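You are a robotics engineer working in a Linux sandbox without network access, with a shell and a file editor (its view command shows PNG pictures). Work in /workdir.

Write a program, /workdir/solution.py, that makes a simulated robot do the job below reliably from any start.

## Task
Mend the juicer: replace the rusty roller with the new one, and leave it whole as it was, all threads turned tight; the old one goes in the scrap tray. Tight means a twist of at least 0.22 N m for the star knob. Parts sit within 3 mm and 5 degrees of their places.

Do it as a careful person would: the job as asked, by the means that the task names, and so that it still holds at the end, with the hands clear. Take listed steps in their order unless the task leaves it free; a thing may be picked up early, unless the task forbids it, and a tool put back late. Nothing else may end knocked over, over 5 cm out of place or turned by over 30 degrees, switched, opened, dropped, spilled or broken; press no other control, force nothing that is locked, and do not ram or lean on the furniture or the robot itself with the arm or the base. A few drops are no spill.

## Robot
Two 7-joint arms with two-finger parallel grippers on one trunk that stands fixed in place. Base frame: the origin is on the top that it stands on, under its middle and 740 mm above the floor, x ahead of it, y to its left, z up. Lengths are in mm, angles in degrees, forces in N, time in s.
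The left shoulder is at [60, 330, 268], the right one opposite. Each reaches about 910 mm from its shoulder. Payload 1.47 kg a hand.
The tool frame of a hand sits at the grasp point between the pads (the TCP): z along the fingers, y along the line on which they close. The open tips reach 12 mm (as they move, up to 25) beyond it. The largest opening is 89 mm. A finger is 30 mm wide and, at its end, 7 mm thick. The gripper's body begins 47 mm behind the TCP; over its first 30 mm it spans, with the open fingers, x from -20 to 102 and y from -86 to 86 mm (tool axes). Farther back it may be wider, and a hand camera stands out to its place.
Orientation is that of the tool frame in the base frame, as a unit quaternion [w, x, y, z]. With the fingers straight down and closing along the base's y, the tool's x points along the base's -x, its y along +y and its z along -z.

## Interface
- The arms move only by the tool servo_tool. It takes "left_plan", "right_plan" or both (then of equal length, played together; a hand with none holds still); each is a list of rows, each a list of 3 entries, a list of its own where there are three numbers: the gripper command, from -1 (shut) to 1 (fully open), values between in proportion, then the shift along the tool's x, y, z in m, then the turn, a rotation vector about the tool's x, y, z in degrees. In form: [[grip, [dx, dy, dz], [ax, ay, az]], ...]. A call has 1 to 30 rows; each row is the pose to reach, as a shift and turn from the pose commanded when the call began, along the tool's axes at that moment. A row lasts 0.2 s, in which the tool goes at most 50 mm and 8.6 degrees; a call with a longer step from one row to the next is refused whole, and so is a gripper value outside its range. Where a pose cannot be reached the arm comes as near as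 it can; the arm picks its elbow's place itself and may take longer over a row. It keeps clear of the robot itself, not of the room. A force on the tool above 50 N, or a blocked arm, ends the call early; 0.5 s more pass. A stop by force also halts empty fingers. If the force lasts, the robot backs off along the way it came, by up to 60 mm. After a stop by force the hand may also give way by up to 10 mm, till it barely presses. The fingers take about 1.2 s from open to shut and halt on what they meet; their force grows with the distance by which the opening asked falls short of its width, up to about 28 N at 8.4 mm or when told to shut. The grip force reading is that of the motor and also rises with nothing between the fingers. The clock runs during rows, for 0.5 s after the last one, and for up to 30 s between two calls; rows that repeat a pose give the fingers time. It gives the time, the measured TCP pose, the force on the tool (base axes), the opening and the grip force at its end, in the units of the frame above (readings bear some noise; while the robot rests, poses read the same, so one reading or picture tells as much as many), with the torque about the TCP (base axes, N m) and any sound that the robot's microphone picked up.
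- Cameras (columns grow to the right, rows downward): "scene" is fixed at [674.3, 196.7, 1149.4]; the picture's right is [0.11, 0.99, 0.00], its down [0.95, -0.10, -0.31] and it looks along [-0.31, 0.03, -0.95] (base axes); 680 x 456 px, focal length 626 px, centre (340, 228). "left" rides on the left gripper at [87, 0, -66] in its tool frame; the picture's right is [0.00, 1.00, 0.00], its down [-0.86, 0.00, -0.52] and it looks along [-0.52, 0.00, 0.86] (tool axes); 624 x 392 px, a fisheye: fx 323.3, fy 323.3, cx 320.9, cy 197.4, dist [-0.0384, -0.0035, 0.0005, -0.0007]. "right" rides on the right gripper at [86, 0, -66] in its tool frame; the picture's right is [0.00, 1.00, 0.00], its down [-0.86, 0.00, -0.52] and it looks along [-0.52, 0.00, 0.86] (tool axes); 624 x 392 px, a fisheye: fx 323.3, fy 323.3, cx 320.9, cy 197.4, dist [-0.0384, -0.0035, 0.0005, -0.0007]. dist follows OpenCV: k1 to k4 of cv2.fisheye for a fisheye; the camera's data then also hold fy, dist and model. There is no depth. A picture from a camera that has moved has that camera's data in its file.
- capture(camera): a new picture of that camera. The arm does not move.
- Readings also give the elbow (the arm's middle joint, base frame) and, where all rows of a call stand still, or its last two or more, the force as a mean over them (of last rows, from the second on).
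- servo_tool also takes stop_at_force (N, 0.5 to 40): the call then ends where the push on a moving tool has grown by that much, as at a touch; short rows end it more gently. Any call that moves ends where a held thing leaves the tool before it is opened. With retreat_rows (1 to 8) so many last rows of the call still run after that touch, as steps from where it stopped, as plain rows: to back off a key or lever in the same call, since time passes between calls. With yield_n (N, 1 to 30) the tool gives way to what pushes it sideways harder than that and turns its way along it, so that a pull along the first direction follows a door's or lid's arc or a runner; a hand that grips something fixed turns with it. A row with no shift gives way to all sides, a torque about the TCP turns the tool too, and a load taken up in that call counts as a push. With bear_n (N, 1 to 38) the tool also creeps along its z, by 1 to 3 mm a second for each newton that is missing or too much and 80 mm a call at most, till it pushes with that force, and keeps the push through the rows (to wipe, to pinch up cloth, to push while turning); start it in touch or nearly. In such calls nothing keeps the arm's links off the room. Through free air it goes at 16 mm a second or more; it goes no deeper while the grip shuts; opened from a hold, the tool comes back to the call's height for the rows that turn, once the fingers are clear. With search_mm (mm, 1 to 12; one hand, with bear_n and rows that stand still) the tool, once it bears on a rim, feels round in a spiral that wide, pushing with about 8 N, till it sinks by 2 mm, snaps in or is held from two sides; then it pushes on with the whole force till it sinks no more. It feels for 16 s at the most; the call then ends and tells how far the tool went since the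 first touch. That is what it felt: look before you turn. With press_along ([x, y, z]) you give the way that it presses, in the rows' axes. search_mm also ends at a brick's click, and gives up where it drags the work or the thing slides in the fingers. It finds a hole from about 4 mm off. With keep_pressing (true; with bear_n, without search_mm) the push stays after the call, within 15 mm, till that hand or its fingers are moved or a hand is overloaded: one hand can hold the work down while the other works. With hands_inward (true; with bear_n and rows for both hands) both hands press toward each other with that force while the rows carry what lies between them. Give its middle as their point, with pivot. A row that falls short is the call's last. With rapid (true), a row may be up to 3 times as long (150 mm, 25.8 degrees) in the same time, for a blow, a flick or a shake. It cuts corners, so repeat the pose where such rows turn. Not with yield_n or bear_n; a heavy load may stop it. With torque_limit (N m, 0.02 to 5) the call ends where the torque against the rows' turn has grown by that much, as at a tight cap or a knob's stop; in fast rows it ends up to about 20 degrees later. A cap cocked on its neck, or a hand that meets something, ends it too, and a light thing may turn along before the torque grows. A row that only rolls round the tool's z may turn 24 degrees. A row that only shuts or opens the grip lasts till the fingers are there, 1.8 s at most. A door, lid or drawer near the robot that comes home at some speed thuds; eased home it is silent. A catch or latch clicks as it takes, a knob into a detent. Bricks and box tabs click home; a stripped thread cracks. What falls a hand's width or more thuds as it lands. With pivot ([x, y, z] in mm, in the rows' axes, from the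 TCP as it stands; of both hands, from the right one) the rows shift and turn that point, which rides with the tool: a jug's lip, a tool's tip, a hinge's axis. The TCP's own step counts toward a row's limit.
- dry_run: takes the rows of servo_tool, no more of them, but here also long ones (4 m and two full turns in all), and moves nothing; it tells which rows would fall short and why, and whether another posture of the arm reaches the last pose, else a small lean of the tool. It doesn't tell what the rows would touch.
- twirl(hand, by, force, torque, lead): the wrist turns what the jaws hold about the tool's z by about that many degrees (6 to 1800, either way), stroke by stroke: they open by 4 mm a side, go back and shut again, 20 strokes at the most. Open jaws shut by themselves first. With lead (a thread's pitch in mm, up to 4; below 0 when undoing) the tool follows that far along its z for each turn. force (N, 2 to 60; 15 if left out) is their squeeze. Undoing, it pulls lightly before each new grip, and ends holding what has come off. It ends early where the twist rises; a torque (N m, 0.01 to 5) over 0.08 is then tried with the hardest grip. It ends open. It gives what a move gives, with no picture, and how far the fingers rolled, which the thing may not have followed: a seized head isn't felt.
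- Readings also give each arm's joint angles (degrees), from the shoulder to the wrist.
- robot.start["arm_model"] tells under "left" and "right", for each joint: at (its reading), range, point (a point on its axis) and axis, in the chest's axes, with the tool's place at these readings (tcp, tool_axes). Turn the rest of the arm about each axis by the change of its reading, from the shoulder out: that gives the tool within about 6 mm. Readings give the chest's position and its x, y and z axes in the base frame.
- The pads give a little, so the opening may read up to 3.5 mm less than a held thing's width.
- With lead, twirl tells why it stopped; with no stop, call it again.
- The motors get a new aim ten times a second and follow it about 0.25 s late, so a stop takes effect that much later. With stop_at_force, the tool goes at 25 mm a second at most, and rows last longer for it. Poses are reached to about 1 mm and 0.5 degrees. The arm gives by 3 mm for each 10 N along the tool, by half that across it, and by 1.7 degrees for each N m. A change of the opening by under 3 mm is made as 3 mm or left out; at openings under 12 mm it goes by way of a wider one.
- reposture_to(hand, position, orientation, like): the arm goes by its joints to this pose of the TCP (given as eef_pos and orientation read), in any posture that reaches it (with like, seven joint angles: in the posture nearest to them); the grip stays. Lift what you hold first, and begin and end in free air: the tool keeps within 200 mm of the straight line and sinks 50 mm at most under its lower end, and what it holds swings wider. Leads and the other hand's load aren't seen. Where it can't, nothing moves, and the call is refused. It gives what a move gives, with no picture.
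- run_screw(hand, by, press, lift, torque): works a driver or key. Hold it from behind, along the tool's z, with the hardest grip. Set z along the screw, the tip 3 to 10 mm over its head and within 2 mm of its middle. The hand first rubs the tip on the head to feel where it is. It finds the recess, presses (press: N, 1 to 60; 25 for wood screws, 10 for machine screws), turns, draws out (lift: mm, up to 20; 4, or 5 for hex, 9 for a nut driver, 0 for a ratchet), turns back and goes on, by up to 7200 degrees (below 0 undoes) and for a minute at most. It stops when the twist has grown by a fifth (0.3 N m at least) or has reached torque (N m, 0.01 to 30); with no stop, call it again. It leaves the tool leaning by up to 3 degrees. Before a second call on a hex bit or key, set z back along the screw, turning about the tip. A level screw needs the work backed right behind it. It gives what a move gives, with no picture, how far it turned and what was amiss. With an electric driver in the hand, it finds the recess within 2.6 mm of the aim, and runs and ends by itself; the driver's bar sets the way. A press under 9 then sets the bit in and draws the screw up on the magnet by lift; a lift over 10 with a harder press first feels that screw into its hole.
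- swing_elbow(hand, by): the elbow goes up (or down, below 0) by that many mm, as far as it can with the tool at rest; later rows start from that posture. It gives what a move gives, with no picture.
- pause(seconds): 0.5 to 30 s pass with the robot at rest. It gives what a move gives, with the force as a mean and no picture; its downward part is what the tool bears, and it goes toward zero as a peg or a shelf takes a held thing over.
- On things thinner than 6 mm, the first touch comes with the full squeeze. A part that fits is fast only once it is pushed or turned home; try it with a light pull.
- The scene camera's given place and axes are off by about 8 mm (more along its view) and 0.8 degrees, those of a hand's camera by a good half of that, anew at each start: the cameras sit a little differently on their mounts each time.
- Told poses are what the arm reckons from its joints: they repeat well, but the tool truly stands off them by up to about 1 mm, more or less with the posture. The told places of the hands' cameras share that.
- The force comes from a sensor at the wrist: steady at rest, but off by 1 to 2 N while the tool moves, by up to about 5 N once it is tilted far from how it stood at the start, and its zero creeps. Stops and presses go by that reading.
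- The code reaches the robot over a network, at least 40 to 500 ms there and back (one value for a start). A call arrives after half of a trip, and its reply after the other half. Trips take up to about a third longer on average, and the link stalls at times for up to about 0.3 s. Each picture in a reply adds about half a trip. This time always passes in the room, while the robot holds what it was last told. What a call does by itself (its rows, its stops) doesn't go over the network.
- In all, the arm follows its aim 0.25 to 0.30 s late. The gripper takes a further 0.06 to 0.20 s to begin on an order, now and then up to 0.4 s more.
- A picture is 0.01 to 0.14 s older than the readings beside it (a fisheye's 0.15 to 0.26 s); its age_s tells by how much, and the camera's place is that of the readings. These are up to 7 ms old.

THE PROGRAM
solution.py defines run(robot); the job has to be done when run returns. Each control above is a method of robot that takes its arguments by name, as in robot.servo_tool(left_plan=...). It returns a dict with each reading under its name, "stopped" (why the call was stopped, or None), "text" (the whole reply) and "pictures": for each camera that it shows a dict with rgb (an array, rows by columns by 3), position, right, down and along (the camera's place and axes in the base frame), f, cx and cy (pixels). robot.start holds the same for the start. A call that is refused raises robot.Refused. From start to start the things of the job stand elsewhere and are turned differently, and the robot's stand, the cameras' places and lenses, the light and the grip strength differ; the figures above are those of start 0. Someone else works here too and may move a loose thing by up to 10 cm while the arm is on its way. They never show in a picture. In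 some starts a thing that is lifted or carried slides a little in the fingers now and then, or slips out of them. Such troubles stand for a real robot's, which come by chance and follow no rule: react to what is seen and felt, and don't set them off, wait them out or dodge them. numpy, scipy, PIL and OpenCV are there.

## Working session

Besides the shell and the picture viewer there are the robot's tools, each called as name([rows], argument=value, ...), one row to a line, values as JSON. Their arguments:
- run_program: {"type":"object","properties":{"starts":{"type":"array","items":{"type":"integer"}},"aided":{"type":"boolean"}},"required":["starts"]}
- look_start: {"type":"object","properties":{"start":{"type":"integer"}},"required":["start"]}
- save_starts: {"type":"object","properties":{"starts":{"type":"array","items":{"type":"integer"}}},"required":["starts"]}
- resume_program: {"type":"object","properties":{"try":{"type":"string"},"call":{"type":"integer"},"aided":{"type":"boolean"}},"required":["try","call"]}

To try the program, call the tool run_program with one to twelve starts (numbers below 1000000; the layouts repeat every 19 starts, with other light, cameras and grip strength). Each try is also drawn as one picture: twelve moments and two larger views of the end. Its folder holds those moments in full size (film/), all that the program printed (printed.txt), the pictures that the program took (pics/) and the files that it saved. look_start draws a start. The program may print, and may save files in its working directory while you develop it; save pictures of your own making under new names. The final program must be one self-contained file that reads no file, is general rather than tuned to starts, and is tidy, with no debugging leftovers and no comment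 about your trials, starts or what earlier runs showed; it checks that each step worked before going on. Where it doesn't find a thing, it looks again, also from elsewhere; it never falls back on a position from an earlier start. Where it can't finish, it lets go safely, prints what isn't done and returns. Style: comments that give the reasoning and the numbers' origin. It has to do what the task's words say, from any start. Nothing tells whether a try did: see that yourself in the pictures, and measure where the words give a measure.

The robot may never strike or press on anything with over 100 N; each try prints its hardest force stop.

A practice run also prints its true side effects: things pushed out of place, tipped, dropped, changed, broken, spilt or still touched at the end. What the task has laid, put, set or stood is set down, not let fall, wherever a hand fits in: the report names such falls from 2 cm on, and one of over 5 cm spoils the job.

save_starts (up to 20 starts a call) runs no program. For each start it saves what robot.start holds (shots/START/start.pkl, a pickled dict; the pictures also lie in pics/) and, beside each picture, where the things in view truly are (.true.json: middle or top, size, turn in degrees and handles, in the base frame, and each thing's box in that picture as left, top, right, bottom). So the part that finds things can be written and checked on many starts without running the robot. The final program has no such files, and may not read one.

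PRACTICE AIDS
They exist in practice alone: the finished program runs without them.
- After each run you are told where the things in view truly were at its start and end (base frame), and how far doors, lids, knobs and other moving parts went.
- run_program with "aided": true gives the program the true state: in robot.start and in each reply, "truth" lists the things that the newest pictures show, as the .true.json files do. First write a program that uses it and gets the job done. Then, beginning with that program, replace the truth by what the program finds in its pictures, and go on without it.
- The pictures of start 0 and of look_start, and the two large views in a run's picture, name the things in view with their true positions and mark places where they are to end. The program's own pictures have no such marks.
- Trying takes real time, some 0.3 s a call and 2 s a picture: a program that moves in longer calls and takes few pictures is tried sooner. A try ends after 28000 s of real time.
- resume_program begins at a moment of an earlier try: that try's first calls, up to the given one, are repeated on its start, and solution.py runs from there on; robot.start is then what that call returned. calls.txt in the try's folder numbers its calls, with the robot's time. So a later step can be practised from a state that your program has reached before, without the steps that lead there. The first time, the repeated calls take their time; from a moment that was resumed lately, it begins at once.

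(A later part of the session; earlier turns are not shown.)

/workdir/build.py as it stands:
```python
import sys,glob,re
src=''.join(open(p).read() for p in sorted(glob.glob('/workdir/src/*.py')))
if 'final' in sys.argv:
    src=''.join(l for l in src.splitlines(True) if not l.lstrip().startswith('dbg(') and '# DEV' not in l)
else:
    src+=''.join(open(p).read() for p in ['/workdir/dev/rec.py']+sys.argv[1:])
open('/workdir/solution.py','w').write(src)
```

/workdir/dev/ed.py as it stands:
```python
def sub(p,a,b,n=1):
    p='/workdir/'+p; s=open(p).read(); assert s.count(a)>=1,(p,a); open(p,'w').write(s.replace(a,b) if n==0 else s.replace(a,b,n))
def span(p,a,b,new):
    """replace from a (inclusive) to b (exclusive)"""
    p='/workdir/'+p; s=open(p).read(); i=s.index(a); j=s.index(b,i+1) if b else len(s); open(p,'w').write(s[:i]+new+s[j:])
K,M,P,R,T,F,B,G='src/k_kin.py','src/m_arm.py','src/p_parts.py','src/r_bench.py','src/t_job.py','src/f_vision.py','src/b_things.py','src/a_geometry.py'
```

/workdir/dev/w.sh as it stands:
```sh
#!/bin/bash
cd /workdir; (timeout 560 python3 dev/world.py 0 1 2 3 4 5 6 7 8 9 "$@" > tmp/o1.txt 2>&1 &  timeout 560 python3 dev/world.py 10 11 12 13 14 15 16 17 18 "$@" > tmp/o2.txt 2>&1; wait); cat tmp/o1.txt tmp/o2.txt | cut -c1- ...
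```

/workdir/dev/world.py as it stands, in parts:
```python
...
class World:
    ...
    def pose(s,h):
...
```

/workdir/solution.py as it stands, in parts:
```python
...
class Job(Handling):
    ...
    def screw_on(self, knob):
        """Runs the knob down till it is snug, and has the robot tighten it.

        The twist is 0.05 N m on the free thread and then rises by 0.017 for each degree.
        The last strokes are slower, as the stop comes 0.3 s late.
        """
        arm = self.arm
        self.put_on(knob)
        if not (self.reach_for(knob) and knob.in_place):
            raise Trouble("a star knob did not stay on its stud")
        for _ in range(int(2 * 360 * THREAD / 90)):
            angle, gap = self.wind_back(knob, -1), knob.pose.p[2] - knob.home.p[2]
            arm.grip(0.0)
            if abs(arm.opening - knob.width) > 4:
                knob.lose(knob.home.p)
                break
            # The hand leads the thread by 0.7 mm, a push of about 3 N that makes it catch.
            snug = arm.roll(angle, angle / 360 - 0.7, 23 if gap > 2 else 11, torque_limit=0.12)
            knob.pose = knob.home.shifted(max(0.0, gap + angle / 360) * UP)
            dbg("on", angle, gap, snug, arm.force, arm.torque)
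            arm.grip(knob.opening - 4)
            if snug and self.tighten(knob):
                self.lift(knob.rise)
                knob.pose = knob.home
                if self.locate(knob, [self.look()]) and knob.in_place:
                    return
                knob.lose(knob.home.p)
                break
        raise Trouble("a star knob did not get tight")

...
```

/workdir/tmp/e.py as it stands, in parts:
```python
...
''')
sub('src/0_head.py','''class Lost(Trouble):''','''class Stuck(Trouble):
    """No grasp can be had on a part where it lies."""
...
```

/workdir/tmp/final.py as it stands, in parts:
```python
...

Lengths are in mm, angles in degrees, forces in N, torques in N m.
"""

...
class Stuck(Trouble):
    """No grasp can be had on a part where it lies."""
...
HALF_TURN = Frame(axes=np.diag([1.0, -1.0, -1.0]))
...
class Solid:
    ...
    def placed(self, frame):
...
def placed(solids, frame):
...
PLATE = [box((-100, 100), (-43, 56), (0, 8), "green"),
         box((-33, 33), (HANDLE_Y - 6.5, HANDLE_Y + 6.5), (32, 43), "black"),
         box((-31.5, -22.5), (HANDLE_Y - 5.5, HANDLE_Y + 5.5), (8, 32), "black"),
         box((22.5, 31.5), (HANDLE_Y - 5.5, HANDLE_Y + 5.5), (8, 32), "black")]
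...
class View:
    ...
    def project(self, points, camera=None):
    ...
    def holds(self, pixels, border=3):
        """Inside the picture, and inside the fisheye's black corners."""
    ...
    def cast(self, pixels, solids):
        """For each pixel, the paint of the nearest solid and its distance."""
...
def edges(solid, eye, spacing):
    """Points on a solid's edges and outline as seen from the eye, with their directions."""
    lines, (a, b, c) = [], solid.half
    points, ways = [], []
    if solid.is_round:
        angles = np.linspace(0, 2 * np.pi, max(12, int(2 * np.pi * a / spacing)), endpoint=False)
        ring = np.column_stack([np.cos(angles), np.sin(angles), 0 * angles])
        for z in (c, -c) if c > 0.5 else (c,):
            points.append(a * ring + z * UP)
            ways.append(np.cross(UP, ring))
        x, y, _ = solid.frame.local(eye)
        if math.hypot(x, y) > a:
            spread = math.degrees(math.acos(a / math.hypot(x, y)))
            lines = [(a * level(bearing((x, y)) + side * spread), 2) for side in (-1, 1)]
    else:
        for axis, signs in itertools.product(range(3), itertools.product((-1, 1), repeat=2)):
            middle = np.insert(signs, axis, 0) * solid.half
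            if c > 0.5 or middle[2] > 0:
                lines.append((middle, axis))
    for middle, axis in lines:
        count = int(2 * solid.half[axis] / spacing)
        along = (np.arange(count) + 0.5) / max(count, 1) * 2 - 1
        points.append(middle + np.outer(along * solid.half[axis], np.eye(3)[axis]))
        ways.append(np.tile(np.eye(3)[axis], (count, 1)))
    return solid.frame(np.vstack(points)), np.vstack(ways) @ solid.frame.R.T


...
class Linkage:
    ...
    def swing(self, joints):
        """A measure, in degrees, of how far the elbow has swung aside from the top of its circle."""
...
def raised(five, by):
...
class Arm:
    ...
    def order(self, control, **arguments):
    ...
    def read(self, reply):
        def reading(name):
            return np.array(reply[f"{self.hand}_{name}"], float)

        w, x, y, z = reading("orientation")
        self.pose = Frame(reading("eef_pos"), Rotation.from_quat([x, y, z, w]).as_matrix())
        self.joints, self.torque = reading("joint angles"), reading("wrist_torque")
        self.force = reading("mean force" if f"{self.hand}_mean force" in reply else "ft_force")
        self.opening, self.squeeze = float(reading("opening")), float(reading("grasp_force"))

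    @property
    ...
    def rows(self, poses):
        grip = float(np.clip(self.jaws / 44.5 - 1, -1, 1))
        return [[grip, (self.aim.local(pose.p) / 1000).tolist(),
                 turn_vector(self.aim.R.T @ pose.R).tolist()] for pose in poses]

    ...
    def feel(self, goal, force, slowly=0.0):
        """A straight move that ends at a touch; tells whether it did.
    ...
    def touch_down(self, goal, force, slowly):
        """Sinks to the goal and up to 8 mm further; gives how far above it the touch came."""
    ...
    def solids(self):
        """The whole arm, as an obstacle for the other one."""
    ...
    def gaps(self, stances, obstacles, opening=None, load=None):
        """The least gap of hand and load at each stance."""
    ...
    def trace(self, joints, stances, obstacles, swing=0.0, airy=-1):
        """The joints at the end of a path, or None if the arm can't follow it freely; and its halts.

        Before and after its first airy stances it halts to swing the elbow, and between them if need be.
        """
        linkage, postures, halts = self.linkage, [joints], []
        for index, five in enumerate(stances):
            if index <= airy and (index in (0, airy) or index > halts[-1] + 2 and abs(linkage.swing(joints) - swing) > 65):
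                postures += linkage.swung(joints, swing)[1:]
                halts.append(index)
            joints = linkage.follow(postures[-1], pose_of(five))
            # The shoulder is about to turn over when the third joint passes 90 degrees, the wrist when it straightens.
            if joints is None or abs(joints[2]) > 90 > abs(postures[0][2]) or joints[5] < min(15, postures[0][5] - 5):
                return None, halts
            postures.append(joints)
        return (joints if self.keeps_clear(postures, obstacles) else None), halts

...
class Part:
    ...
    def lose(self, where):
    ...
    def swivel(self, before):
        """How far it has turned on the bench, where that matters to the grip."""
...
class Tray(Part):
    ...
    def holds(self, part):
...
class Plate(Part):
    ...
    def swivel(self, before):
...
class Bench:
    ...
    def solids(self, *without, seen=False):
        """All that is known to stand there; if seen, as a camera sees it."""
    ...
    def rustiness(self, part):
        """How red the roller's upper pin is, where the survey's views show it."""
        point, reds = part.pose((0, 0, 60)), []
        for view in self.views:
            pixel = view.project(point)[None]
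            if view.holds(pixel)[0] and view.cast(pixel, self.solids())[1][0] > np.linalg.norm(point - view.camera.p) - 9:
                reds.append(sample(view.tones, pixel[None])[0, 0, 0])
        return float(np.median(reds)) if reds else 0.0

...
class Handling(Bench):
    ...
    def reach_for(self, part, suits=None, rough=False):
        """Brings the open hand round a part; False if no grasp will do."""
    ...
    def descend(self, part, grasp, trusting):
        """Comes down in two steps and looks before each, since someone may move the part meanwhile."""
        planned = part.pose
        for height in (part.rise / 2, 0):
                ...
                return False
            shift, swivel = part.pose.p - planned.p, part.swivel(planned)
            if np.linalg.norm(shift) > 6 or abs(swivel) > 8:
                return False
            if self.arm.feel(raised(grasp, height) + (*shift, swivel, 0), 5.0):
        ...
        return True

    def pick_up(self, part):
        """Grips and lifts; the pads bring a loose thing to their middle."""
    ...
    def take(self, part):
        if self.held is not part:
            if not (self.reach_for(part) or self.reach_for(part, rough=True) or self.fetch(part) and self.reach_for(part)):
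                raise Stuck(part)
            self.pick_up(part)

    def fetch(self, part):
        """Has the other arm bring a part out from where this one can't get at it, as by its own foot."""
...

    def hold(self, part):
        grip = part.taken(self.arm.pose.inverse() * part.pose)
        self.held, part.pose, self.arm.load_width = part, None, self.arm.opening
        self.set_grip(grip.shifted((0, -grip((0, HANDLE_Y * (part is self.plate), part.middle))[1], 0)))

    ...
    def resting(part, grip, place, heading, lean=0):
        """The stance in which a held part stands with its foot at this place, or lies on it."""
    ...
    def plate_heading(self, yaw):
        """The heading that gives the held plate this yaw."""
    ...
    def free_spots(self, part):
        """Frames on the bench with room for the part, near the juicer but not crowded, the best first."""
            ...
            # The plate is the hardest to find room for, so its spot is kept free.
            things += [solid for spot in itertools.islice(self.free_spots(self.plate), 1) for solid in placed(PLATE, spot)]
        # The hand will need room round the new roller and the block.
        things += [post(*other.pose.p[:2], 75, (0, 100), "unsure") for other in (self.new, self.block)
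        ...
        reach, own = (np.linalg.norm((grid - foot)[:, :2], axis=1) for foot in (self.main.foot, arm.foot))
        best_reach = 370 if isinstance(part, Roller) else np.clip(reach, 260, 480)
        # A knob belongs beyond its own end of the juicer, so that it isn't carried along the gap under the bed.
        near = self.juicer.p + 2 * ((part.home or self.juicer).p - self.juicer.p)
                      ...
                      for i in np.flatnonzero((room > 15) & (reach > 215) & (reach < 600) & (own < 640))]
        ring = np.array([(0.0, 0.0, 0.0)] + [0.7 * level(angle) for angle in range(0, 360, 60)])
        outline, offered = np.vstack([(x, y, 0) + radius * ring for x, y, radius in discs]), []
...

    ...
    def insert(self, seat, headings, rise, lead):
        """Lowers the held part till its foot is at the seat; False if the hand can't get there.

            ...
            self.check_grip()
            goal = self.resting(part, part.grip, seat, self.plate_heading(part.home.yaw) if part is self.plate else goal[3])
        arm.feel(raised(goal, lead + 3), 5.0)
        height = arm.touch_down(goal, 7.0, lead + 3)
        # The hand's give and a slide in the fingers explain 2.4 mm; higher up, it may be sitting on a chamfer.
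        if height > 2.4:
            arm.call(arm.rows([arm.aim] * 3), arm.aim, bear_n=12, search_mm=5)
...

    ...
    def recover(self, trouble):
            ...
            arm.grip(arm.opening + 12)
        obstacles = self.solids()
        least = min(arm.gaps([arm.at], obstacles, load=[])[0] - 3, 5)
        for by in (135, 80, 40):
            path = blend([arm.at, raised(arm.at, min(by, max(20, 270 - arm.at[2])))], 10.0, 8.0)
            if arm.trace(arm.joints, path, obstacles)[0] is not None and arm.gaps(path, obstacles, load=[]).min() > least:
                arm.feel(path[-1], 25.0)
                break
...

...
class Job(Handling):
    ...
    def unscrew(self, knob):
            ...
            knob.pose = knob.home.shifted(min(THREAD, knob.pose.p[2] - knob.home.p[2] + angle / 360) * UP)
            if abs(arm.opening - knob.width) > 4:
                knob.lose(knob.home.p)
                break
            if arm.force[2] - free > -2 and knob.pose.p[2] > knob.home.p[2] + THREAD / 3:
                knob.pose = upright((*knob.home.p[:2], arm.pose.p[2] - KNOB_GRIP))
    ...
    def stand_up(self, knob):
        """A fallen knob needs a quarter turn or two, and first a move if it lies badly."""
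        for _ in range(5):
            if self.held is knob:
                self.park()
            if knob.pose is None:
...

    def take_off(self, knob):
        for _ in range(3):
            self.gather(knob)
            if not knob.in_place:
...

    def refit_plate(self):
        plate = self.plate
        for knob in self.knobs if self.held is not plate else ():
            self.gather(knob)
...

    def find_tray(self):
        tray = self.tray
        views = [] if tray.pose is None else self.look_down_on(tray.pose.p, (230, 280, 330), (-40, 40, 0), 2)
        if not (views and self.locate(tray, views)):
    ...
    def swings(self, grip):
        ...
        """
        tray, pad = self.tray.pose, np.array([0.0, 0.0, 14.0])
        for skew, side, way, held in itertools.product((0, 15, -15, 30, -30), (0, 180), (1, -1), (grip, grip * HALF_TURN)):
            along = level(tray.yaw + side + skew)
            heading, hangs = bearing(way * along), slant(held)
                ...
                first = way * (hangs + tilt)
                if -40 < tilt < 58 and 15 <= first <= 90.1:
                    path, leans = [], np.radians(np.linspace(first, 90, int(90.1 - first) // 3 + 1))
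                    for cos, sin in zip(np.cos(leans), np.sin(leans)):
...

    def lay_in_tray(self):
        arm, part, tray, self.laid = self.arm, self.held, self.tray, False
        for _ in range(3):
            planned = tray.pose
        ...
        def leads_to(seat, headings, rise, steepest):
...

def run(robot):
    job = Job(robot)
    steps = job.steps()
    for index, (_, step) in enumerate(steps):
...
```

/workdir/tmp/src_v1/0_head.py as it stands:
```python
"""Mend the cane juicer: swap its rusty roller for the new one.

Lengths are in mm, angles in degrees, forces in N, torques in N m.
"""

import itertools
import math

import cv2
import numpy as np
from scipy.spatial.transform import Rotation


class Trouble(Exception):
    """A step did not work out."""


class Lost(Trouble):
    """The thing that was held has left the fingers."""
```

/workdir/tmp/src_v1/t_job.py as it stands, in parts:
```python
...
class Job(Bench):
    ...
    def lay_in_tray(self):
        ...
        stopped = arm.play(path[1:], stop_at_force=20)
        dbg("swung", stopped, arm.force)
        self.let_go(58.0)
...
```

```bash
cd /workdir; cp -r src tmp/src_before_tidy; cat > tmp/p2.py <<'E'
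import sys; sys.path.insert(0,'dev')
from ed import *
sub('src/0_head.py','''Lengths are in mm, angles in degrees, forces in N, torques in N m.
''','''The nearer arm does the job. It unscrews the two star knobs, parks them and the
cheek plate on the bench, lays the rusty roller in the scrap tray, stands the
new one in its bush, and puts plate and knobs back in the reverse order.

Every thing is found in the pictures by fitting a model of boxes and cylinders
to its edges; the same models are the obstacles that paths keep clear of. Loose
things may be moved and held ones may slide or fall, so each is looked at again
just before it is gripped or fitted, and a step that fails is tried anew.

Lengths are in mm, angles in degrees, forces in N, torques in N m.
''')
sub(F,'''    lines, (a, b, c) = [], solid.half
    points, ways = [], []
''','''    a, _, c = solid.half
    lines, points, ways = [], [], []
''')
sub(M,'''        self.joints, self.torque = reading("joint angles"), reading("wrist_torque")
''','''        self.joints, self.opening = reading("joint angles"), float(reading("opening"))
''')
sub(M,'''        self.opening, self.squeeze = float(reading("opening")), float(reading("grasp_force"))
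''','')
sub(T,'arm.force, arm.torque)','arm.force)')
sub(M,'''        grip = float(np.clip(self.jaws / 44.5 - 1, -1, 1))
''','''        """The servo's rows for these poses; its grip command runs from -1 to 1 over 89 mm."""
        grip = float(np.clip(self.jaws / 44.5 - 1, -1, 1))
''')
sub(M,'''            if index <= airy and (index in (0, airy) or index > halts[-1] + 2 and abs(linkage.swing(joints) - swing) > 65):
''','''            if index in (0, airy) and airy >= 0 or (
                    0 < index < airy and index > halts[-1] + 2 and abs(linkage.swing(joints) - swing) > 65):
''')
sub(M,'''            # The shoulder is about to turn over when the third joint passes 90 degrees, the wrist when it straightens.
''','''            # The shoulder turns over as the third joint passes 90 degrees, the wrist as it straightens.
''')
sub(R,'''            pixel = view.project(point)[None]
            if view.holds(pixel)[0] and view.cast(pixel, self.solids())[1][0] > np.linalg.norm(point - view.camera.p) - 9:
''','''            pixel, apart = view.project(point)[None], np.linalg.norm(point - view.camera.p)
            # The point is on the pin's axis, so the pin's own surface is up to 9 mm nearer.
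            if view.holds(pixel)[0] and view.cast(pixel, self.solids())[1][0] > apart - 9:
''')
sub(T,'''        if self.held is not part:
            if not (self.reach_for(part) or self.reach_for(part, rough=True) or self.fetch(part) and self.reach_for(part)):
                raise Stuck(part)
            self.pick_up(part)
''','''        """With a proper grasp if there is room for one, else anyhow, else with the other arm's help."""
        if self.held is not part:
            if not (self.reach_for(part) or self.reach_for(part, rough=True)
                    or self.fetch(part) and self.reach_for(part)):
                raise Stuck(part)
            self.pick_up(part)
''')
sub(T,'''            things += [solid for spot in itertools.islice(self.free_spots(self.plate), 1) for solid in placed(PLATE, spot)]
''','''            for spot in itertools.islice(self.free_spots(self.plate), 1):
                things += placed(PLATE, spot)
''')
sub(T,'''            goal = self.resting(part, part.grip, seat, self.plate_heading(part.home.yaw) if part is self.plate else goal[3])
''','''            heading = self.plate_heading(part.home.yaw) if part is self.plate else goal[3]
            goal = self.resting(part, part.grip, seat, heading)
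''')
sub(T,'''            if arm.trace(arm.joints, path, obstacles)[0] is not None and arm.gaps(path, obstacles, load=[]).min() > least:
''','''            if (arm.trace(arm.joints, path, obstacles)[0] is not None
                    and arm.gaps(path, obstacles, load=[]).min() > least):
''')
sub(T,'''        tray, pad = self.tray.pose, np.array([0.0, 0.0, 14.0])
        for skew, side, way, held in itertools.product((0, 15, -15, 30, -30), (0, 180), (1, -1), (grip, grip * HALF_TURN)):
''','''        tray, pad = self.tray.pose, np.array([0.0, 0.0, 14.0])  # pad: the middle of the pads, in the tool's frame
        either_end = (grip, grip * HALF_TURN)
        for skew, side, way, held in itertools.product((0, 15, -15, 30, -30), (0, 180), (1, -1), either_end):
''')
# reasons for numbers
sub(T,'''            shift, swivel = part.pose.p - planned.p, part.swivel(planned)
''','''            shift, swivel = part.pose.p - planned.p, part.swivel(planned)
            # The open fingers have about 6 mm to spare; a greater change needs a new plan.
''')
sub(T,'''    def hold(self, part):
''','''    def hold(self, part):
        """Notes that the part now rides with the hand, centred between the pads."""
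''')
sub(T,'''        best_reach = 370 if isinstance(part, Roller) else np.clip(reach, 260, 480)
''','''        # An upright hand works from 215 to 600 mm off its shoulder's axis; a tilted one needs the middle of that.
        best_reach = 370 if isinstance(part, Roller) else np.clip(reach, 260, 480)
''')
sub(T,'''        ring = np.array([(0.0, 0.0, 0.0)] + [0.7''','''        # Only spots that the survey's pictures show as plain wood are offered, and those 45 mm apart.
        ring = np.array([(0.0, 0.0, 0.0)] + [0.7''')
sub(T,'''        arm.feel(raised(goal, lead + 3), 5.0)
        height = arm.touch_down(goal, 7.0, lead + 3)
''','''        arm.feel(raised(goal, lead + 3), 5.0)
        # 7 N is more than the 5 N that a roller or the plate weighs, so the seat has taken it over.
        height = arm.touch_down(goal, 7.0, lead + 3)
''')
sub(T,'''        obstacles = self.solids()
        least = min(''','''        # It rises as far as it can without coming closer to anything; 135 mm draw a roller out of the juicer.
        obstacles = self.solids()
        least = min(''')
sub(T,'''            if abs(arm.opening - knob.width) > 4:
                knob.lose(knob.home.p)
                break
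            if arm.force[2] - free > -2''','''            # The star is 34 mm across, and a little less where the pads lie on four of its lobes.
            if abs(arm.opening - knob.width) > 4:
                knob.lose(knob.home.p)
                break
            if arm.force[2] - free > -2''')
sub(T,'''    def take_off(self, knob):
''','''    def take_off(self, knob):
        """Done when the knob is seen off its stud."""
''')
sub(T,'''    def refit_plate(self):
''','''    def refit_plate(self):
        """The same way round as it was. A fallen knob is seen to first, as the plate might shut it in."""
''')
sub(T,'''    def find_tray(self):
''','''    def find_tray(self):
        """Looks for the tray anew, since it is loose; gives the views of it."""
''')
sub(T,'''                if -40 < tilt < 58 and 15 <= first <= 90.1:
''','''                # Beyond these tilts the hand would meet the bench; from under 15 degrees the roller won't pivot.
                if -40 < tilt < 58 and 15 <= first <= 90.1:
''')
sub(T,'''    def lay_in_tray(self):
''','''    def lay_in_tray(self):
        """The fingers open only once the roller lies on the tray's floor."""
''')
sub(T,'''        for _ in range(5):
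            if self.held is not part:
                if not self.reach_for(part, leads_to(bush''','''        # Between the other two rollers the hand can tilt by under 30 degrees, over the block by 58.
        for _ in range(5):
            if self.held is not part:
                if not self.reach_for(part, leads_to(bush''')
sub(T,'''def run(robot):
''','''def run(robot):
    """Does the steps in their order, and stops at the first that can't be done."""
''')
E
python3 tmp/p2.py; python3 build.py final; cp solution.py tmp/final.py; python3 build.py; awk 'length>120{print FILENAME": "FNR": "length": "$0}' tmp/final.py | cut -c1-190; grep -n "airy" src/m_arm.py; grep -h "stroke" runs/032_start30[0-3]/trace.txt | head -3; grep -h "unscrew/roll" runs/032_start30[0-3]/trace.txt | grep -o "op=[0-9.]*" | sort | uniq -c
```

```text
236:    def trace(self, joints, stances, obstacles, swing=0.0, airy=-1):
239:        Before and after its first airy stances it halts to swing the elbow, and between them if need be.
243:            if index in (0, airy) and airy >= 0 or (
244:                    0 < index < airy and index > halts[-1] + 2 and abs(linkage.swing(joints) - swing) > 65):
stroke 270 270 pull -6.99
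stroke 270 540 pull -7.26
stroke 270 810 pull -9.32
      3 op=33.6
     16 op=33.9
     29 op=34.0
```

```bash
cd /workdir; cat > tmp/p3.py <<'E'
import sys; sys.path.insert(0,'dev')
from ed import *
sub(M,'''            if index in (0, airy) and airy >= 0 or (
                    0 < index < airy and index > halts[-1] + 2 and abs(linkage.swing(joints) - swing) > 65):
''','''            drifted = 0 < index < airy and index > halts[-1] + 2 and abs(linkage.swing(joints) - swing) > 65
            if drifted or index <= airy and index in (0, airy):
''')
sub(T,'''            # The star is 34 mm across, and a little less where the pads lie on four of its lobes.
''','''            # The pads give by up to 3.5 mm; a greater difference means that the star isn't between them.
''')
sub(T,'''; from under 15 degrees the roller won't pivot.''','''; a roller must lean 15 degrees to pivot.''')
E
python3 tmp/p3.py; python3 build.py; dev/w.sh | awk '{n++} $4!="ok" || NF>10 {print} END{print n" run"}'
```

```text
19 run
```

run_program(starts=[323,325,327,329,331,333,335,337,339,341,343,345], aided=true)

```text
start 323: the program ran to its end; ended at 957 s after 466 calls; force stops 0; side effects: none; picture: runs/033_start323/film.png
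truly, at the start (base frame, mm): roller middle [354.0, 250.0, 82.0], turned 45.0 degrees; roller middle [591.0, 459.0, 62.0], turned 37.0 degrees; roller middle [341.0, 295.0, 82.0], turned 45.0 degrees; green cheek plate middle [356.0, 280.0, 145.0], turned 45.0 degrees; star knob middle [301.0, 216.0, 145.0], turned 45.0 degrees; star knob middle [420.0, 335.0, 145.0], turned 45.0 degrees; rusty roller middle [387.0, 283.0, 82.0], turned 45.0 degrees; cane scrap top [163.0, 106.0, 4.0], turned 45.0 degrees; leaflet middle [232.0, 577.0, 133.0], turned 35.0 degrees
truly, at the end (base frame, mm): roller middle [354.0, 250.0, 82.0], turned 45.0 degrees; roller middle [387.0, 283.0, 82.0], turned 38.0 degrees; roller middle [342.0, 295.0, 82.0], turned 45.0 degrees; green cheek plate middle [356.0, 280.0, 145.0], turned 45.0 degrees; star knob middle [301.0, 216.0, 145.0], turned -118.0 degrees; star knob middle [420.0, 335.0, 145.0], turned -87.0 degrees; rusty roller middle [154.0, 101.0, 26.0], turned 135.0 degrees; cane scrap top [163.0, 106.0, 4.0], turned 45.0 degrees; scrap tray middle [163.0, 106.0, 18.0], turned 45.0 degrees
The juicer is mended, and the rusty roller is in the scrap tray.

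start 325: the program ran to its end; ended at 816 s after 417 calls; force stops 0; side effects: none; picture: runs/033_start325/film.png
truly, at the start (base frame, mm): roller middle [318.0, 281.0, 82.0], turned -135.0 degrees; roller middle [105.0, 10.0, 62.0], turned 22.0 degrees; roller middle [330.0, 236.0, 82.0], turned -135.0 degrees; green cheek plate middle [316.0, 250.0, 145.0], turned -135.0 degrees; star knob middle [370.0, 314.0, 145.0], turned -135.0 degrees; star knob middle [252.0, 195.0, 145.0], turned -135.0 degrees; rusty roller middle [285.0, 248.0, 82.0], turned -135.0 degrees; cane scrap top [509.0, 424.0, 4.0], turned -135.0 degrees; leaflet middle [540.0, 47.0, 133.0], turned -132.0 degrees
truly, at the end (base frame, mm): roller middle [318.0, 281.0, 82.0], turned -135.0 degrees; roller middle [285.0, 247.0, 82.0], turned -166.0 degrees; roller middle [330.0, 236.0, 82.0], turned -135.0 degrees; green cheek plate middle [316.0, 250.0, 145.0], turned -135.0 degrees; star knob middle [370.0, 314.0, 145.0], turned 88.0 degrees; star knob middle [252.0, 195.0, 145.0], turned 77.0 degrees; rusty roller middle [505.0, 421.0, 26.0], turned -45.0 degrees; cane scrap top [509.0, 425.0, 4.0], turned -135.0 degrees; scrap tray middle [509.0, 425.0, 18.0], turned -135.0 degrees; leaflet middle [540.0, 47.0, 133.0], turned -132.0 degrees
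The juicer is mended, and the rusty roller is in the scrap tray.

start 327: the program ran to its end; ended at 1027 s after 449 calls; force stops 0; side effects: none; picture: runs/033_start327/film.png
truly, at the start (base frame, mm): roller middle [285.0, -318.0, 82.0], turned -45.0 degrees; roller middle [478.0, -310.0, 62.0], turned -65.0 degrees; roller middle [330.0, -306.0, 82.0], turned -45.0 degrees; green cheek plate middle [316.0, -321.0, 145.0], turned -45.0 degrees; star knob middle [252.0, -266.0, 145.0], turned -45.0 degrees; star knob middle [370.0, -385.0, 145.0], turned -45.0 degrees; rusty roller middle [318.0, -352.0, 82.0], turned -45.0 degrees; cane scrap top [141.0, -127.0, 4.0], turned -45.0 degrees; scrap tray middle [141.0, -127.0, 18.0], turned -45.0 degrees; leaflet middle [625.0, -125.0, 133.0], turned -54.0 degrees
truly, at the end (base frame, mm): roller middle [285.0, -318.0, 82.0], turned -45.0 degrees; roller middle [318.0, -351.0, 82.0], turned -143.0 degrees; roller middle [330.0, -306.0, 82.0], turned -45.0 degrees; green cheek plate middle [316.0, -321.0, 145.0], turned -45.0 degrees; star knob middle [252.0, -266.0, 145.0], turned 178.0 degrees; star knob middle [370.0, -385.0, 145.0], turned 160.0 degrees; rusty roller middle [136.0, -122.0, 26.0], turned 46.0 degrees; cane scrap top [142.0, -128.0, 4.0], turned -45.0 degrees; scrap tray middle [142.0, -128.0, 18.0], turned -45.0 degrees
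The juicer is mended, and the rusty roller is in the scrap tray.

start 329: the program ran to its end; ended at 1050 s after 454 calls; force stops 0; side effects: none; picture: runs/033_start329/film.png
truly, at the start (base frame, mm): roller middle [285.0, -318.0, 82.0], turned -45.0 degrees; roller middle [396.0, -570.0, 62.0], turned -64.0 degrees; roller middle [330.0, -306.0, 82.0], turned -45.0 degrees; green cheek plate middle [316.0, -321.0, 145.0], turned -45.0 degrees; star knob middle [252.0, -266.0, 145.0], turned -45.0 degrees; star knob middle [370.0, -385.0, 145.0], turned -45.0 degrees; rusty roller middle [318.0, -352.0, 82.0], turned -45.0 degrees; cane scrap top [141.0, -127.0, 4.0], turned -45.0 degrees; leaflet middle [611.0, -148.0, 133.0], turned -28.0 degrees; scrap tray middle [141.0, -127.0, 18.0], turned -45.0 degrees
truly, at the end (base frame, mm): roller middle [285.0, -318.0, 82.0], turned -45.0 degrees; roller middle [318.0, -351.0, 82.0], turned -103.0 degrees; roller middle [330.0, -306.0, 82.0], turned -45.0 degrees; green cheek plate middle [316.0, -321.0, 145.0], turned -45.0 degrees; star knob middle [252.0, -266.0, 145.0], turned 168.0 degrees; star knob middle [370.0, -385.0, 145.0], turned 169.0 degrees; rusty roller middle [135.0, -124.0, 26.0], turned 45.0 degrees; cane scrap top [142.0, -127.0, 4.0], turned -45.0 degrees; scrap tray middle [142.0, -127.0, 18.0], turned -45.0 degrees
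The juicer is mended, and the rusty roller is in the scrap tray.

start 331: the program ran to its end; ended at 985 s after 489 calls; force stops 0; side effects: none; picture: runs/033_start331/film.png
truly, at the start (base frame, mm): roller middle [285.0, -318.0, 82.0], turned -45.0 degrees; roller middle [567.0, -385.0, 22.0], turned 135.0 degrees; roller middle [330.0, -306.0, 82.0], turned -45.0 degrees; green cheek plate middle [316.0, -321.0, 145.0], turned -45.0 degrees; star knob middle [252.0, -266.0, 145.0], turned -45.0 degrees; star knob middle [370.0, -385.0, 145.0], turned -45.0 degrees; rusty roller middle [318.0, -352.0, 82.0], turned -45.0 degrees; cane scrap top [141.0, -127.0, 4.0], turned -45.0 degrees; leaflet middle [532.0, -162.0, 133.0], turned -28.0 degrees
truly, at the end (base frame, mm): roller middle [285.0, -318.0, 82.0], turned -45.0 degrees; roller middle [318.0, -351.0, 82.0], turned 26.0 degrees; roller middle [330.0, -306.0, 82.0], turned -45.0 degrees; green cheek plate middle [316.0, -320.0, 145.0], turned -45.0 degrees; star knob middle [252.0, -266.0, 145.0], turned 174.0 degrees; star knob middle [370.0, -385.0, 145.0], turned 154.0 degrees; rusty roller middle [138.0, -123.0, 26.0], turned 45.0 degrees; cane scrap top [142.0, -127.0, 4.0], turned -45.0 degrees; scrap tray middle [142.0, -127.0, 18.0], turned -45.0 degrees; leaflet middle [532.0, -162.0, 133.0], turned -28.0 degrees
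The juicer is mended, and the rusty roller is in the scrap tray.

start 333: the program ran to its end; ended at 881 s after 459 calls; force stops 0; side effects: none; picture: runs/033_start333/film.png
truly, at the start (base frame, mm): roller middle [285.0, -318.0, 82.0], turned -45.0 degrees; roller middle [505.0, -612.0, 62.0], turned 166.0 degrees; roller middle [330.0, -306.0, 82.0], turned -45.0 degrees; green cheek plate middle [316.0, -321.0, 145.0], turned -45.0 degrees; star knob middle [252.0, -266.0, 145.0], turned -45.0 degrees; star knob middle [370.0, -385.0, 145.0], turned -45.0 degrees; rusty roller middle [318.0, -352.0, 82.0], turned -45.0 degrees; cane scrap top [141.0, -127.0, 4.0], turned -45.0 degrees; leaflet middle [492.0, -91.0, 133.0], turned -41.0 degrees; scrap tray middle [141.0, -127.0, 18.0], turned -45.0 degrees
truly, at the end (base frame, mm): roller middle [284.0, -318.0, 82.0], turned -45.0 degrees; roller middle [317.0, -352.0, 82.0], turned 123.0 degrees; roller middle [330.0, -306.0, 82.0], turned -45.0 degrees; green cheek plate middle [316.0, -321.0, 145.0], turned -45.0 degrees; star knob middle [252.0, -266.0, 145.0], turned 168.0 degrees; star knob middle [370.0, -385.0, 145.0], turned 158.0 degrees; rusty roller middle [135.0, -124.0, 26.0], turned 44.0 degrees; cane scrap top [142.0, -128.0, 4.0], turned -45.0 degrees; scrap tray middle [142.0, -128.0, 18.0], turned -45.0 degrees; leaflet middle [492.0, -91.0, 133.0], turned -41.0 degrees
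The juicer is mended, and the rusty roller is in the scrap tray.

start 335: the program ran to its end; ended at 1125 s after 499 calls; force stops 0; side effects: none; picture: runs/033_start335/film.png
truly, at the start (base frame, mm): roller middle [318.0, 281.0, 82.0], turned -135.0 degrees; roller middle [67.0, 148.0, 62.0], turned 141.0 degrees; roller middle [330.0, 236.0, 82.0], turned -135.0 degrees; green cheek plate middle [316.0, 250.0, 145.0], turned -135.0 degrees; star knob middle [370.0, 314.0, 145.0], turned -135.0 degrees; star knob middle [252.0, 195.0, 145.0], turned -135.0 degrees; rusty roller middle [285.0, 248.0, 82.0], turned -135.0 degrees; cane scrap top [509.0, 424.0, 4.0], turned -135.0 degrees; scrap tray middle [509.0, 424.0, 18.0], turned -135.0 degrees
truly, at the end (base frame, mm): roller middle [318.0, 281.0, 82.0], turned -135.0 degrees; roller middle [284.0, 248.0, 82.0], turned 91.0 degrees; roller middle [330.0, 236.0, 82.0], turned -135.0 degrees; green cheek plate middle [316.0, 250.0, 145.0], turned -135.0 degrees; star knob middle [370.0, 314.0, 145.0], turned 84.0 degrees; star knob middle [252.0, 195.0, 145.0], turned 78.0 degrees; rusty roller middle [509.0, 429.0, 26.0], turned 135.0 degrees; cane scrap top [509.0, 424.0, 4.0], turned -135.0 degrees; scrap tray middle [509.0, 424.0, 18.0], turned -135.0 degrees; leaflet middle [600.0, 78.0, 133.0], turned -126.0 degrees
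The juicer is mended, and the rusty roller is in the scrap tray.

start 337: the program ran to its end; ended at 880 s after 452 calls; force stops 0; side effects: none; picture: runs/033_start337/film.png
truly, at the start (base frame, mm): roller middle [285.0, -318.0, 82.0], turned -45.0 degrees; roller middle [210.0, -416.0, 62.0], turned -98.0 degrees; roller middle [330.0, -306.0, 82.0], turned -45.0 degrees; green cheek plate middle [316.0, -321.0, 145.0], turned -45.0 degrees; star knob middle [252.0, -266.0, 145.0], turned -45.0 degrees; star knob middle [370.0, -385.0, 145.0], turned -45.0 degrees; rusty roller middle [318.0, -352.0, 82.0], turned -45.0 degrees; cane scrap top [141.0, -127.0, 4.0], turned -45.0 degrees; leaflet middle [516.0, -65.0, 133.0], turned -27.0 degrees; scrap tray middle [141.0, -127.0, 18.0], turned -45.0 degrees
truly, at the end (base frame, mm): roller middle [284.0, -318.0, 82.0], turned -45.0 degrees; roller middle [318.0, -351.0, 82.0], turned 37.0 degrees; roller middle [330.0, -306.0, 82.0], turned -45.0 degrees; green cheek plate middle [315.0, -320.0, 145.0], turned -45.0 degrees; star knob middle [252.0, -266.0, 145.0], turned 171.0 degrees; star knob middle [370.0, -385.0, 145.0], turned 168.0 degrees; rusty roller middle [135.0, -125.0, 26.0], turned 44.0 degrees; cane scrap top [142.0, -128.0, 4.0], turned -45.0 degrees; scrap tray middle [142.0, -128.0, 18.0], turned -45.0 degrees; leaflet middle [516.0, -65.0, 133.0], turned -27.0 degrees
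The juicer is mended, and the rusty roller is in the scrap tray.

start 339: the program ran to its end; ended at 1015 s after 548 calls; force stops 0; side effects: none; picture: runs/033_start339/film.png
truly, at the start (base frame, mm): roller middle [247.0, 281.0, 82.0], turned -135.0 degrees; roller middle [301.0, 171.0, 62.0], turned -180.0 degrees; roller middle [259.0, 235.0, 82.0], turned -135.0 degrees; green cheek plate middle [245.0, 250.0, 145.0], turned -135.0 degrees; star knob middle [300.0, 314.0, 145.0], turned -135.0 degrees; star knob middle [181.0, 195.0, 145.0], turned -135.0 degrees; rusty roller middle [214.0, 248.0, 82.0], turned -135.0 degrees; cane scrap top [438.0, 424.0, 4.0], turned -135.0 degrees; leaflet middle [566.0, 113.0, 133.0], turned -130.0 degrees; scrap tray middle [438.0, 424.0, 18.0], turned -135.0 degrees
truly, at the end (base frame, mm): roller middle [247.0, 281.0, 82.0], turned -135.0 degrees; roller middle [213.0, 248.0, 82.0], turned -132.0 degrees; roller middle [259.0, 236.0, 82.0], turned -135.0 degrees; green cheek plate middle [245.0, 250.0, 145.0], turned -135.0 degrees; star knob middle [300.0, 314.0, 145.0], turned 79.0 degrees; star knob middle [181.0, 195.0, 145.0], turned 77.0 degrees; rusty roller middle [435.0, 425.0, 26.0], turned -45.0 degrees; cane scrap top [439.0, 425.0, 4.0], turned -135.0 degrees; scrap tray middle [439.0, 425.0, 18.0], turned -135.0 degrees; leaflet middle [566.0, 113.0, 133.0], turned -130.0 degrees
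The juicer is mended, and the rusty roller is in the scrap tray.

start 341: the program ran to its end; ended at 896 s after 487 calls; force stops 0; side effects: none; picture: runs/033_start341/film.png
truly, at the start (base frame, mm): roller middle [247.0, 281.0, 82.0], turned -135.0 degrees; roller middle [177.0, 363.0, 62.0], turned 72.0 degrees; roller middle [259.0, 235.0, 82.0], turned -135.0 degrees; green cheek plate middle [245.0, 250.0, 145.0], turned -135.0 degrees; star knob middle [300.0, 314.0, 145.0], turned -135.0 degrees; star knob middle [181.0, 195.0, 145.0], turned -135.0 degrees; rusty roller middle [214.0, 248.0, 82.0], turned -135.0 degrees; cane scrap top [438.0, 424.0, 4.0], turned -135.0 degrees; leaflet middle [464.0, 58.0, 133.0], turned -134.0 degrees; scrap tray middle [438.0, 424.0, 18.0], turned -135.0 degrees
truly, at the end (base frame, mm): roller middle [247.0, 281.0, 82.0], turned -135.0 degrees; roller middle [213.0, 248.0, 82.0], turned 71.0 degrees; roller middle [259.0, 236.0, 82.0], turned -135.0 degrees; green cheek plate middle [245.0, 250.0, 145.0], turned -135.0 degrees; star knob middle [300.0, 314.0, 145.0], turned 86.0 degrees; star knob middle [181.0, 195.0, 145.0], turned 75.0 degrees; rusty roller middle [434.0, 426.0, 26.0], turned 135.0 degrees; cane scrap top [438.0, 424.0, 4.0], turned -135.0 degrees; scrap tray middle [438.0, 424.0, 18.0], turned -135.0 degrees; leaflet middle [464.0, 58.0, 133.0], turned -134.0 degrees
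The juicer is mended, and the rusty roller is in the scrap tray.

start 343: the program ran to its end; ended at 1046 s after 485 calls; force stops 0; side effects: none; picture: runs/033_start343/film.png
truly, at the start (base frame, mm): roller middle [247.0, 281.0, 82.0], turned -135.0 degrees; roller middle [-17.0, 216.0, 62.0], turned -91.0 degrees; roller middle [259.0, 235.0, 82.0], turned -135.0 degrees; green cheek plate middle [245.0, 250.0, 145.0], turned -135.0 degrees; star knob middle [300.0, 314.0, 145.0], turned -135.0 degrees; star knob middle [181.0, 195.0, 145.0], turned -135.0 degrees; rusty roller middle [214.0, 248.0, 82.0], turned -135.0 degrees; cane scrap top [438.0, 424.0, 4.0], turned -135.0 degrees; leaflet middle [492.0, 93.0, 133.0], turned -140.0 degrees; scrap tray middle [438.0, 424.0, 18.0], turned -135.0 degrees
truly, at the end (base frame, mm): roller middle [247.0, 281.0, 82.0], turned -135.0 degrees; roller middle [213.0, 248.0, 82.0], turned 49.0 degrees; roller middle [259.0, 236.0, 82.0], turned -135.0 degrees; green cheek plate middle [245.0, 250.0, 145.0], turned -135.0 degrees; star knob middle [300.0, 314.0, 145.0], turned 82.0 degrees; star knob middle [181.0, 195.0, 145.0], turned 43.0 degrees; rusty roller middle [434.0, 424.0, 26.0], turned -45.0 degrees; cane scrap top [438.0, 425.0, 4.0], turned -135.0 degrees; scrap tray middle [438.0, 425.0, 18.0], turned -135.0 degrees; leaflet middle [492.0, 93.0, 133.0], turned -140.0 degrees
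The juicer is mended, and the rusty roller is in the scrap tray.

start 345: the program ran to its end; ended at 862 s after 457 calls; force stops 0; side effects: none; picture: runs/033_start345/film.png
truly, at the start (base frame, mm): roller middle [318.0, 285.0, 82.0], turned 45.0 degrees; roller middle [178.0, 429.0, 62.0], turned -94.0 degrees; roller middle [306.0, 330.0, 82.0], turned 45.0 degrees; green cheek plate middle [321.0, 316.0, 145.0], turned 45.0 degrees; star knob middle [266.0, 252.0, 145.0], turned 45.0 degrees; star knob middle [385.0, 371.0, 145.0], turned 45.0 degrees; rusty roller middle [352.0, 318.0, 82.0], turned 45.0 degrees; cane scrap top [127.0, 141.0, 4.0], turned 45.0 degrees; leaflet middle [23.0, 574.0, 133.0], turned 44.0 degrees
truly, at the end (base frame, mm): roller middle [318.0, 285.0, 82.0], turned 45.0 degrees; roller middle [351.0, 318.0, 82.0], turned 60.0 degrees; roller middle [306.0, 330.0, 82.0], turned 45.0 degrees; green cheek plate middle [321.0, 315.0, 145.0], turned 45.0 degrees; star knob middle [266.0, 252.0, 145.0], turned -104.0 degrees; star knob middle [385.0, 371.0, 145.0], turned -104.0 degrees; rusty roller middle [124.0, 139.0, 26.0], turned 136.0 degrees; cane scrap top [127.0, 141.0, 4.0], turned 45.0 degrees; scrap tray middle [127.0, 141.0, 18.0], turned 45.0 degrees
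The juicer is mended, and the rusty roller is in the scrap tray.
```

```bash
cd /workdir; grep -n "TROUBLE\|searched\|SOUND" runs/033_start*/trace.txt | cut -c1-230; echo; awk '/STEP tightening the second/,/STEP seeing/' runs/033_start343/trace.txt | grep -v "reposture" | tail -22 | cut -c1-260
```

```text
runs/033_start323/trace.txt:332:searched 0.9239265827661427 [-0.21  1.04  0.92]
runs/033_start327/trace.txt:340:searched 1.3586100793728235 [-0.2  -1.    1.36]
runs/033_start329/trace.txt:345:searched 0.9935468289411915 [-1.04 -0.12  0.99]
runs/033_start329/trace.txt:436:searched 2.2765319433841285 [0.13 0.08 2.28]
runs/033_start331/trace.txt:376:searched 1.1310052080259823 [-0.81 -0.45  1.13]
runs/033_start331/trace.txt:470:searched 0.7097874500399826 [-0.85 -0.29  0.71]
runs/033_start335/trace.txt:251:TROUBLE the thing slipped out of the fingers ['fit_new_roller', 'insert', 'go_above', 'travel', 'move', 'play', 'call']
runs/033_start337/trace.txt:343:searched -0.9126516681429848 [-0.66 -0.41 -0.91]
runs/033_start337/trace.txt:436:searched 2.282913523553134 [0.43 0.01 2.28]
runs/033_start339/trace.txt:261:TROUBLE the thing slipped out of the fingers ['fit_new_roller', 'insert', 'go_above', 'travel', 'move', 'play', 'call']
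runs/033_start339/trace.txt:322:TROUBLE the thing slipped out of the fingers ['refit_plate', 'take', 'pick_up', 'lift', 'feel', 'play', 'call']
runs/033_start339/trace.txt:358:TROUBLE the cheek plate can't be brought to its place ['refit_plate']
runs/033_start339/trace.txt:435:searched 1.098156451605746 [-0.46  0.09  1.1 ]
runs/033_start343/trace.txt:374:searched 0.4920144164063913 [-0.96 -0.32  0.49]
runs/033_start343/trace.txt:468:searched -0.09245585084275376 [-0.57  0.27 -0.09]
runs/033_start345/trace.txt:351:searched 1.0074905597138297 [-0.53  0.85  1.01]

on -270 1.5 None [ 0.68  0.73 -0.51]
  #460  t=989.8 screw_on/grip l n=1  p=[180.3 195.9 161.2] h=177.0 ti=0.3 F=[ 1.12  0.85 -0.9 ] T=[-0.15  0.18  0.  ] op=44.5 gf=0.1 q=[  79  -73  -29  172  -28   80 -108]
  #461  t=993.8 screw_on/wind_back/roll l n=16  p=[180.3 195.1 161.4] h=87.0 ti=0.0 F=[ 1.04  0.69 -0.93] T=[-0.12  0.18  0.01] op=44.5 gf=0.1 q=[ 15 -74  31 171  30  82 106]
  #462  t=995.1 screw_on/wind_back/move l n=3  p=[180.3 195.2 161.4] h=87.0 ti=0.0 F=[ 1.2  0.7 -0.9] T=[-0.12  0.17  0.01] op=44.5 gf=0.1 q=[ 15 -74  31 171  30  82 106]
  #463  t=996.7 screw_on/grip l n=1  p=[180.4 195.3 161.8] h=87.0 ti=0.0 F=[ 1.58  0.87 -0.84] T=[-0.07  0.2  -0.03] op=33.7 gf=27.7 q=[ 15 -74  31 171  30  82 106]
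  #464  t=1003.3 screw_on/roll l n=29 {'torque_limit': 0.12} p=[180.7 195.8 160.3] h=176.9 ti=0.1 F=[ 0.47  0.03 -0.5 ] T=[-0.12 -0.09  0.01] op=33.7 gf=27.7 q=[  79  -73  -29  172  -28   80 -108]
on -270 0.75 None [ 0.47  0.03 -0.5 ]
  #465  t=1004.5 screw_on/grip l n=1  p=[180.6 195.8 160.2] h=176.9 ti=0.1 F=[ 0.96  0.61 -0.85] T=[-0.12  0.16  0.01] op=44.5 gf=0.0 q=[  79  -73  -29  172  -28   80 -108]
  #466  t=1008.5 screw_on/wind_back/roll l n=16  p=[180.6 195.2 160.6] h=86.7 ti=-0.1 F=[ 0.85  0.72 -0.72] T=[-0.13  0.13  0.  ] op=44.5 gf=0.0 q=[ 14 -75  32 171  31  82 106]
  #467  t=1009.8 screw_on/wind_back/move l n=3  p=[180.5 195.3 161.5] h=86.7 ti=-0.1 F=[ 0.9  0.7 -0.7] T=[-0.13  0.13  0.01] op=44.5 gf=0.0 q=[ 14 -75  31 171  30  82 106]
  #468  t=1011.2 screw_on/grip l n=1  p=[180.4 195.3 161.5] h=86.9 ti=-0.0 F=[ 1.04  0.64 -0.48] T=[-0.22 -0.37 -0.03] op=33.7 gf=28.3 q=[ 14 -74  31 171  30  82 106]
  #469  t=1012.7 screw_on/roll l n=29 {'torque_limit': 0.12} p=[180.4 195.4 161.3] h=73.2 ti=-0.1 F=[-1.2  3.3  0.7] T=[-0.37 -0.16 -0.15] op=33.7 gf=27.5 q=[ 17 -72  29 172  28  80  95] STOP stopped in row 4 (left hand): the torque grew
on -270 0.0 stopped in row 4 (left hand): the torque grew by the amount asked; the commanded pose is now the measured one [-1.2  3.3  0.7]
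  #470  t=1014.1 screw_on/grip l n=1  p=[180.4 195.5 161.2] h=73.2 ti=-0.2 F=[ 1.18  0.7  -0.92] T=[-0.11  0.16  0.01] op=44.5 gf=0.0 q=[ 18 -73  29 172  28  80  95]
  #471  t=1016.5 screw_on/tighten/roll l n=8  p=[180.9 195.7 161.4] h=-16.8 ti=-0.2 F=[ 1.21  0.75 -0.72] T=[-0.11  0.17  0.  ] op=44.5 gf=0.0 q=[ 39 -66   9 173   9  73  23]
  #472 twirl t=1030.1 screw_on/tighten l n=0 {'by': 60, 'force': 28, 'torque': 0.4, 'lead': 1.0} p=[180.9 195.3 161.4] h=-36.0 ti=-0.2 F=[ 1.34  0.66 -0.64] T=[-0.09  0.2   0.01] op=50.3 gf=0.1 q=[ 43 -65   5 173   5  73   8] STOP the twist at the wrist rose t
twirl the twist at the wrist rose to the torque asked for -255 15 -16.832926844832 -36.00001446739043
  #473  t=1031.2 screw_on/tighten/grip l n=1  p=[180.9 195.3 161.4] h=-36.0 ti=-0.2 F=[ 1.25  0.6  -0.69] T=[-0.1   0.19  0.  ] op=47.3 gf=0.0 q=[ 43 -65   5 173   5  73   8]
  #474  t=1034.5 screw_on/lift/feel l n=13 {'stop_at_force': 18.0} p=[180.6 195.4 216.3] h=-36.0 ti=-0.2 F=[ 1.25  0.68 -0.57] T=[-0.11  0.17  0.  ] op=47.3 gf=0.1 q=[ 42 -66   4 164   4  82   7]
  #475 capture {'camera': 'left'} screw_on/look
locate star knob 1 1 [0.85] (array([ 83.71,   0.63, 131.  ]), array([0., 0., 1.]), 175.6) 0.3 err [-0.7  0.4 -0. ] star k tilt 0
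STEP seeing that the rusty roller is still in the tray
```

```bash
cd /workdir; grep -h "^twirl" runs/033_start*/trace.txt | cut -c1-200; grep -h "^depth" runs/033_start*/trace.txt | awk '{printf "%.1f ", $2} END{print ""}'; grep -h "tray touch" runs/033_start*/trace.txt | cut -c1-90; python3 dev/moved.py $(ls runs | grep ^033) 2>&1 | cut -c1-160
```

```text
twirl the twist at the wrist rose to the torque asked for -60 105 -45.526819879153344 -61.593377437044666
twirl the twist at the wrist rose to the torque asked for 0 270 31.04955060162353 18.528340320035284
twirl the twist at the wrist rose to the torque asked for 0 270 27.198612172181843 13.327173487402169
twirl the twist at the wrist rose to the torque asked for 0 270 -3.6359033683851045 -18.19004579509892
twirl the twist at the wrist rose to the torque asked for 0 270 50.408418352084965 41.94370633021363
twirl the twist at the wrist rose to the torque asked for 0 270 19.5508405517299 -9.632104101766162
twirl the twist at the wrist rose to the torque asked for 0 270 48.342668546038134 19.584273263872777
twirl the twist at the wrist rose to the torque asked for 0 270 20.384607158279312 4.127635329946732
twirl the twist at the wrist rose to the torque asked for 0 270 48.343020031666875 28.82255766118467
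twirl the twist at the wrist rose to the torque asked for -255 15 18.391842554303043 8.83257568409613
twirl the twist at the wrist rose to the torque asked for 0 270 49.168628211412184 32.52028620819521
twirl the twist at the wrist rose to the torque asked for 0 270 20.38462327832183 -13.212055201666347
twirl the twist at the wrist rose to the torque asked for 0 270 28.581527341765764 15.741730799316013
twirl the twist at the wrist rose to the torque asked for 0 270 -4.3311009721107485 -20.732752307461144
twirl the twist at the wrist rose to the torque asked for 0 270 48.342732794392454 34.55080806478551
twirl the twist at the wrist rose to the torque asked for 0 270 20.528668851059553 9.641522551187977
twirl the twist at the wrist rose to the torque asked for 0 270 26.474250609398293 -2.406066684678693
twirl the twist at the wrist rose to the torque asked for -255 15 -16.099799609060486 -24.597734191261495
twirl the twist at the wrist rose to the torque asked for 0 270 26.474307624161927 14.946830660428871
twirl the twist at the wrist rose to the torque asked for -255 0 -19.1064174903132 -28.378259382022282
twirl the twist at the wrist rose to the torque asked for 0 270 25.964582886867294 3.09320822935454
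twirl the twist at the wrist rose to the torque asked for -255 15 -16.832926844832 -36.00001446739043
twirl the twist at the wrist rose to the torque asked for 0 270 10.87848550563372 -3.5509618937690894
twirl the twist at the wrist rose to the torque asked for 0 270 38.232689659457655 23.069218865321684
1.3 0.3 2.4 1.6 1.5 0.5 1.5 1.3 2.3 -0.2 3.8 1.1 1.0 0.1 3.9 2.5 2.3 1.5 0.1 4.2 3.2 1.3 0.4 1.0 2.1 1.3 1.6 1.0 1.6 1.3 1.3 0.4 3.2 2.6 1.1 0.2 3.9 1.0 1.6 -0.1 -0.0 0.3 1.6 1.4 1.2 0.1 3.1 3.3 0.9 0.3 3.9 1.7 
tray touch 0.4533725528266501 [45.13 18.  ] 24 2.3
tray touch -2.138934222994081 [45.21 30.  ] 21 -0.1999999999999993
tray touch -0.41369954598749814 [-45.07  18.  ] 25 1.4000000000000004
tray touch 0.2184573228311706 [-44.78  18.  ] 25 1.2999999999999998
tray touch -0.047584765058786616 [-45.04  18.  ] 25 1.4
tray touch 0.3749762614098273 [-45.55  18.  ] 24 1.7999999999999998
tray touch -0.6224525525499587 [-135.05   30.  ] 21 1.2000000000000002
tray touch 4.244944342652516 [-45.22  18.  ] 25 2.0999999999999996
tray touch -3.966374297477742 [45.14 30.  ] 17 0.0
tray touch -3.0456609837470836 [-134.98   30.  ] 17 -0.09999999999999964
tray touch -4.010973368683636 [44.9 30. ] 17 -0.20000000000000018
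tray touch 0.25800199402728197 [45.63 30.  ] 21 -0.20000000000000018
```

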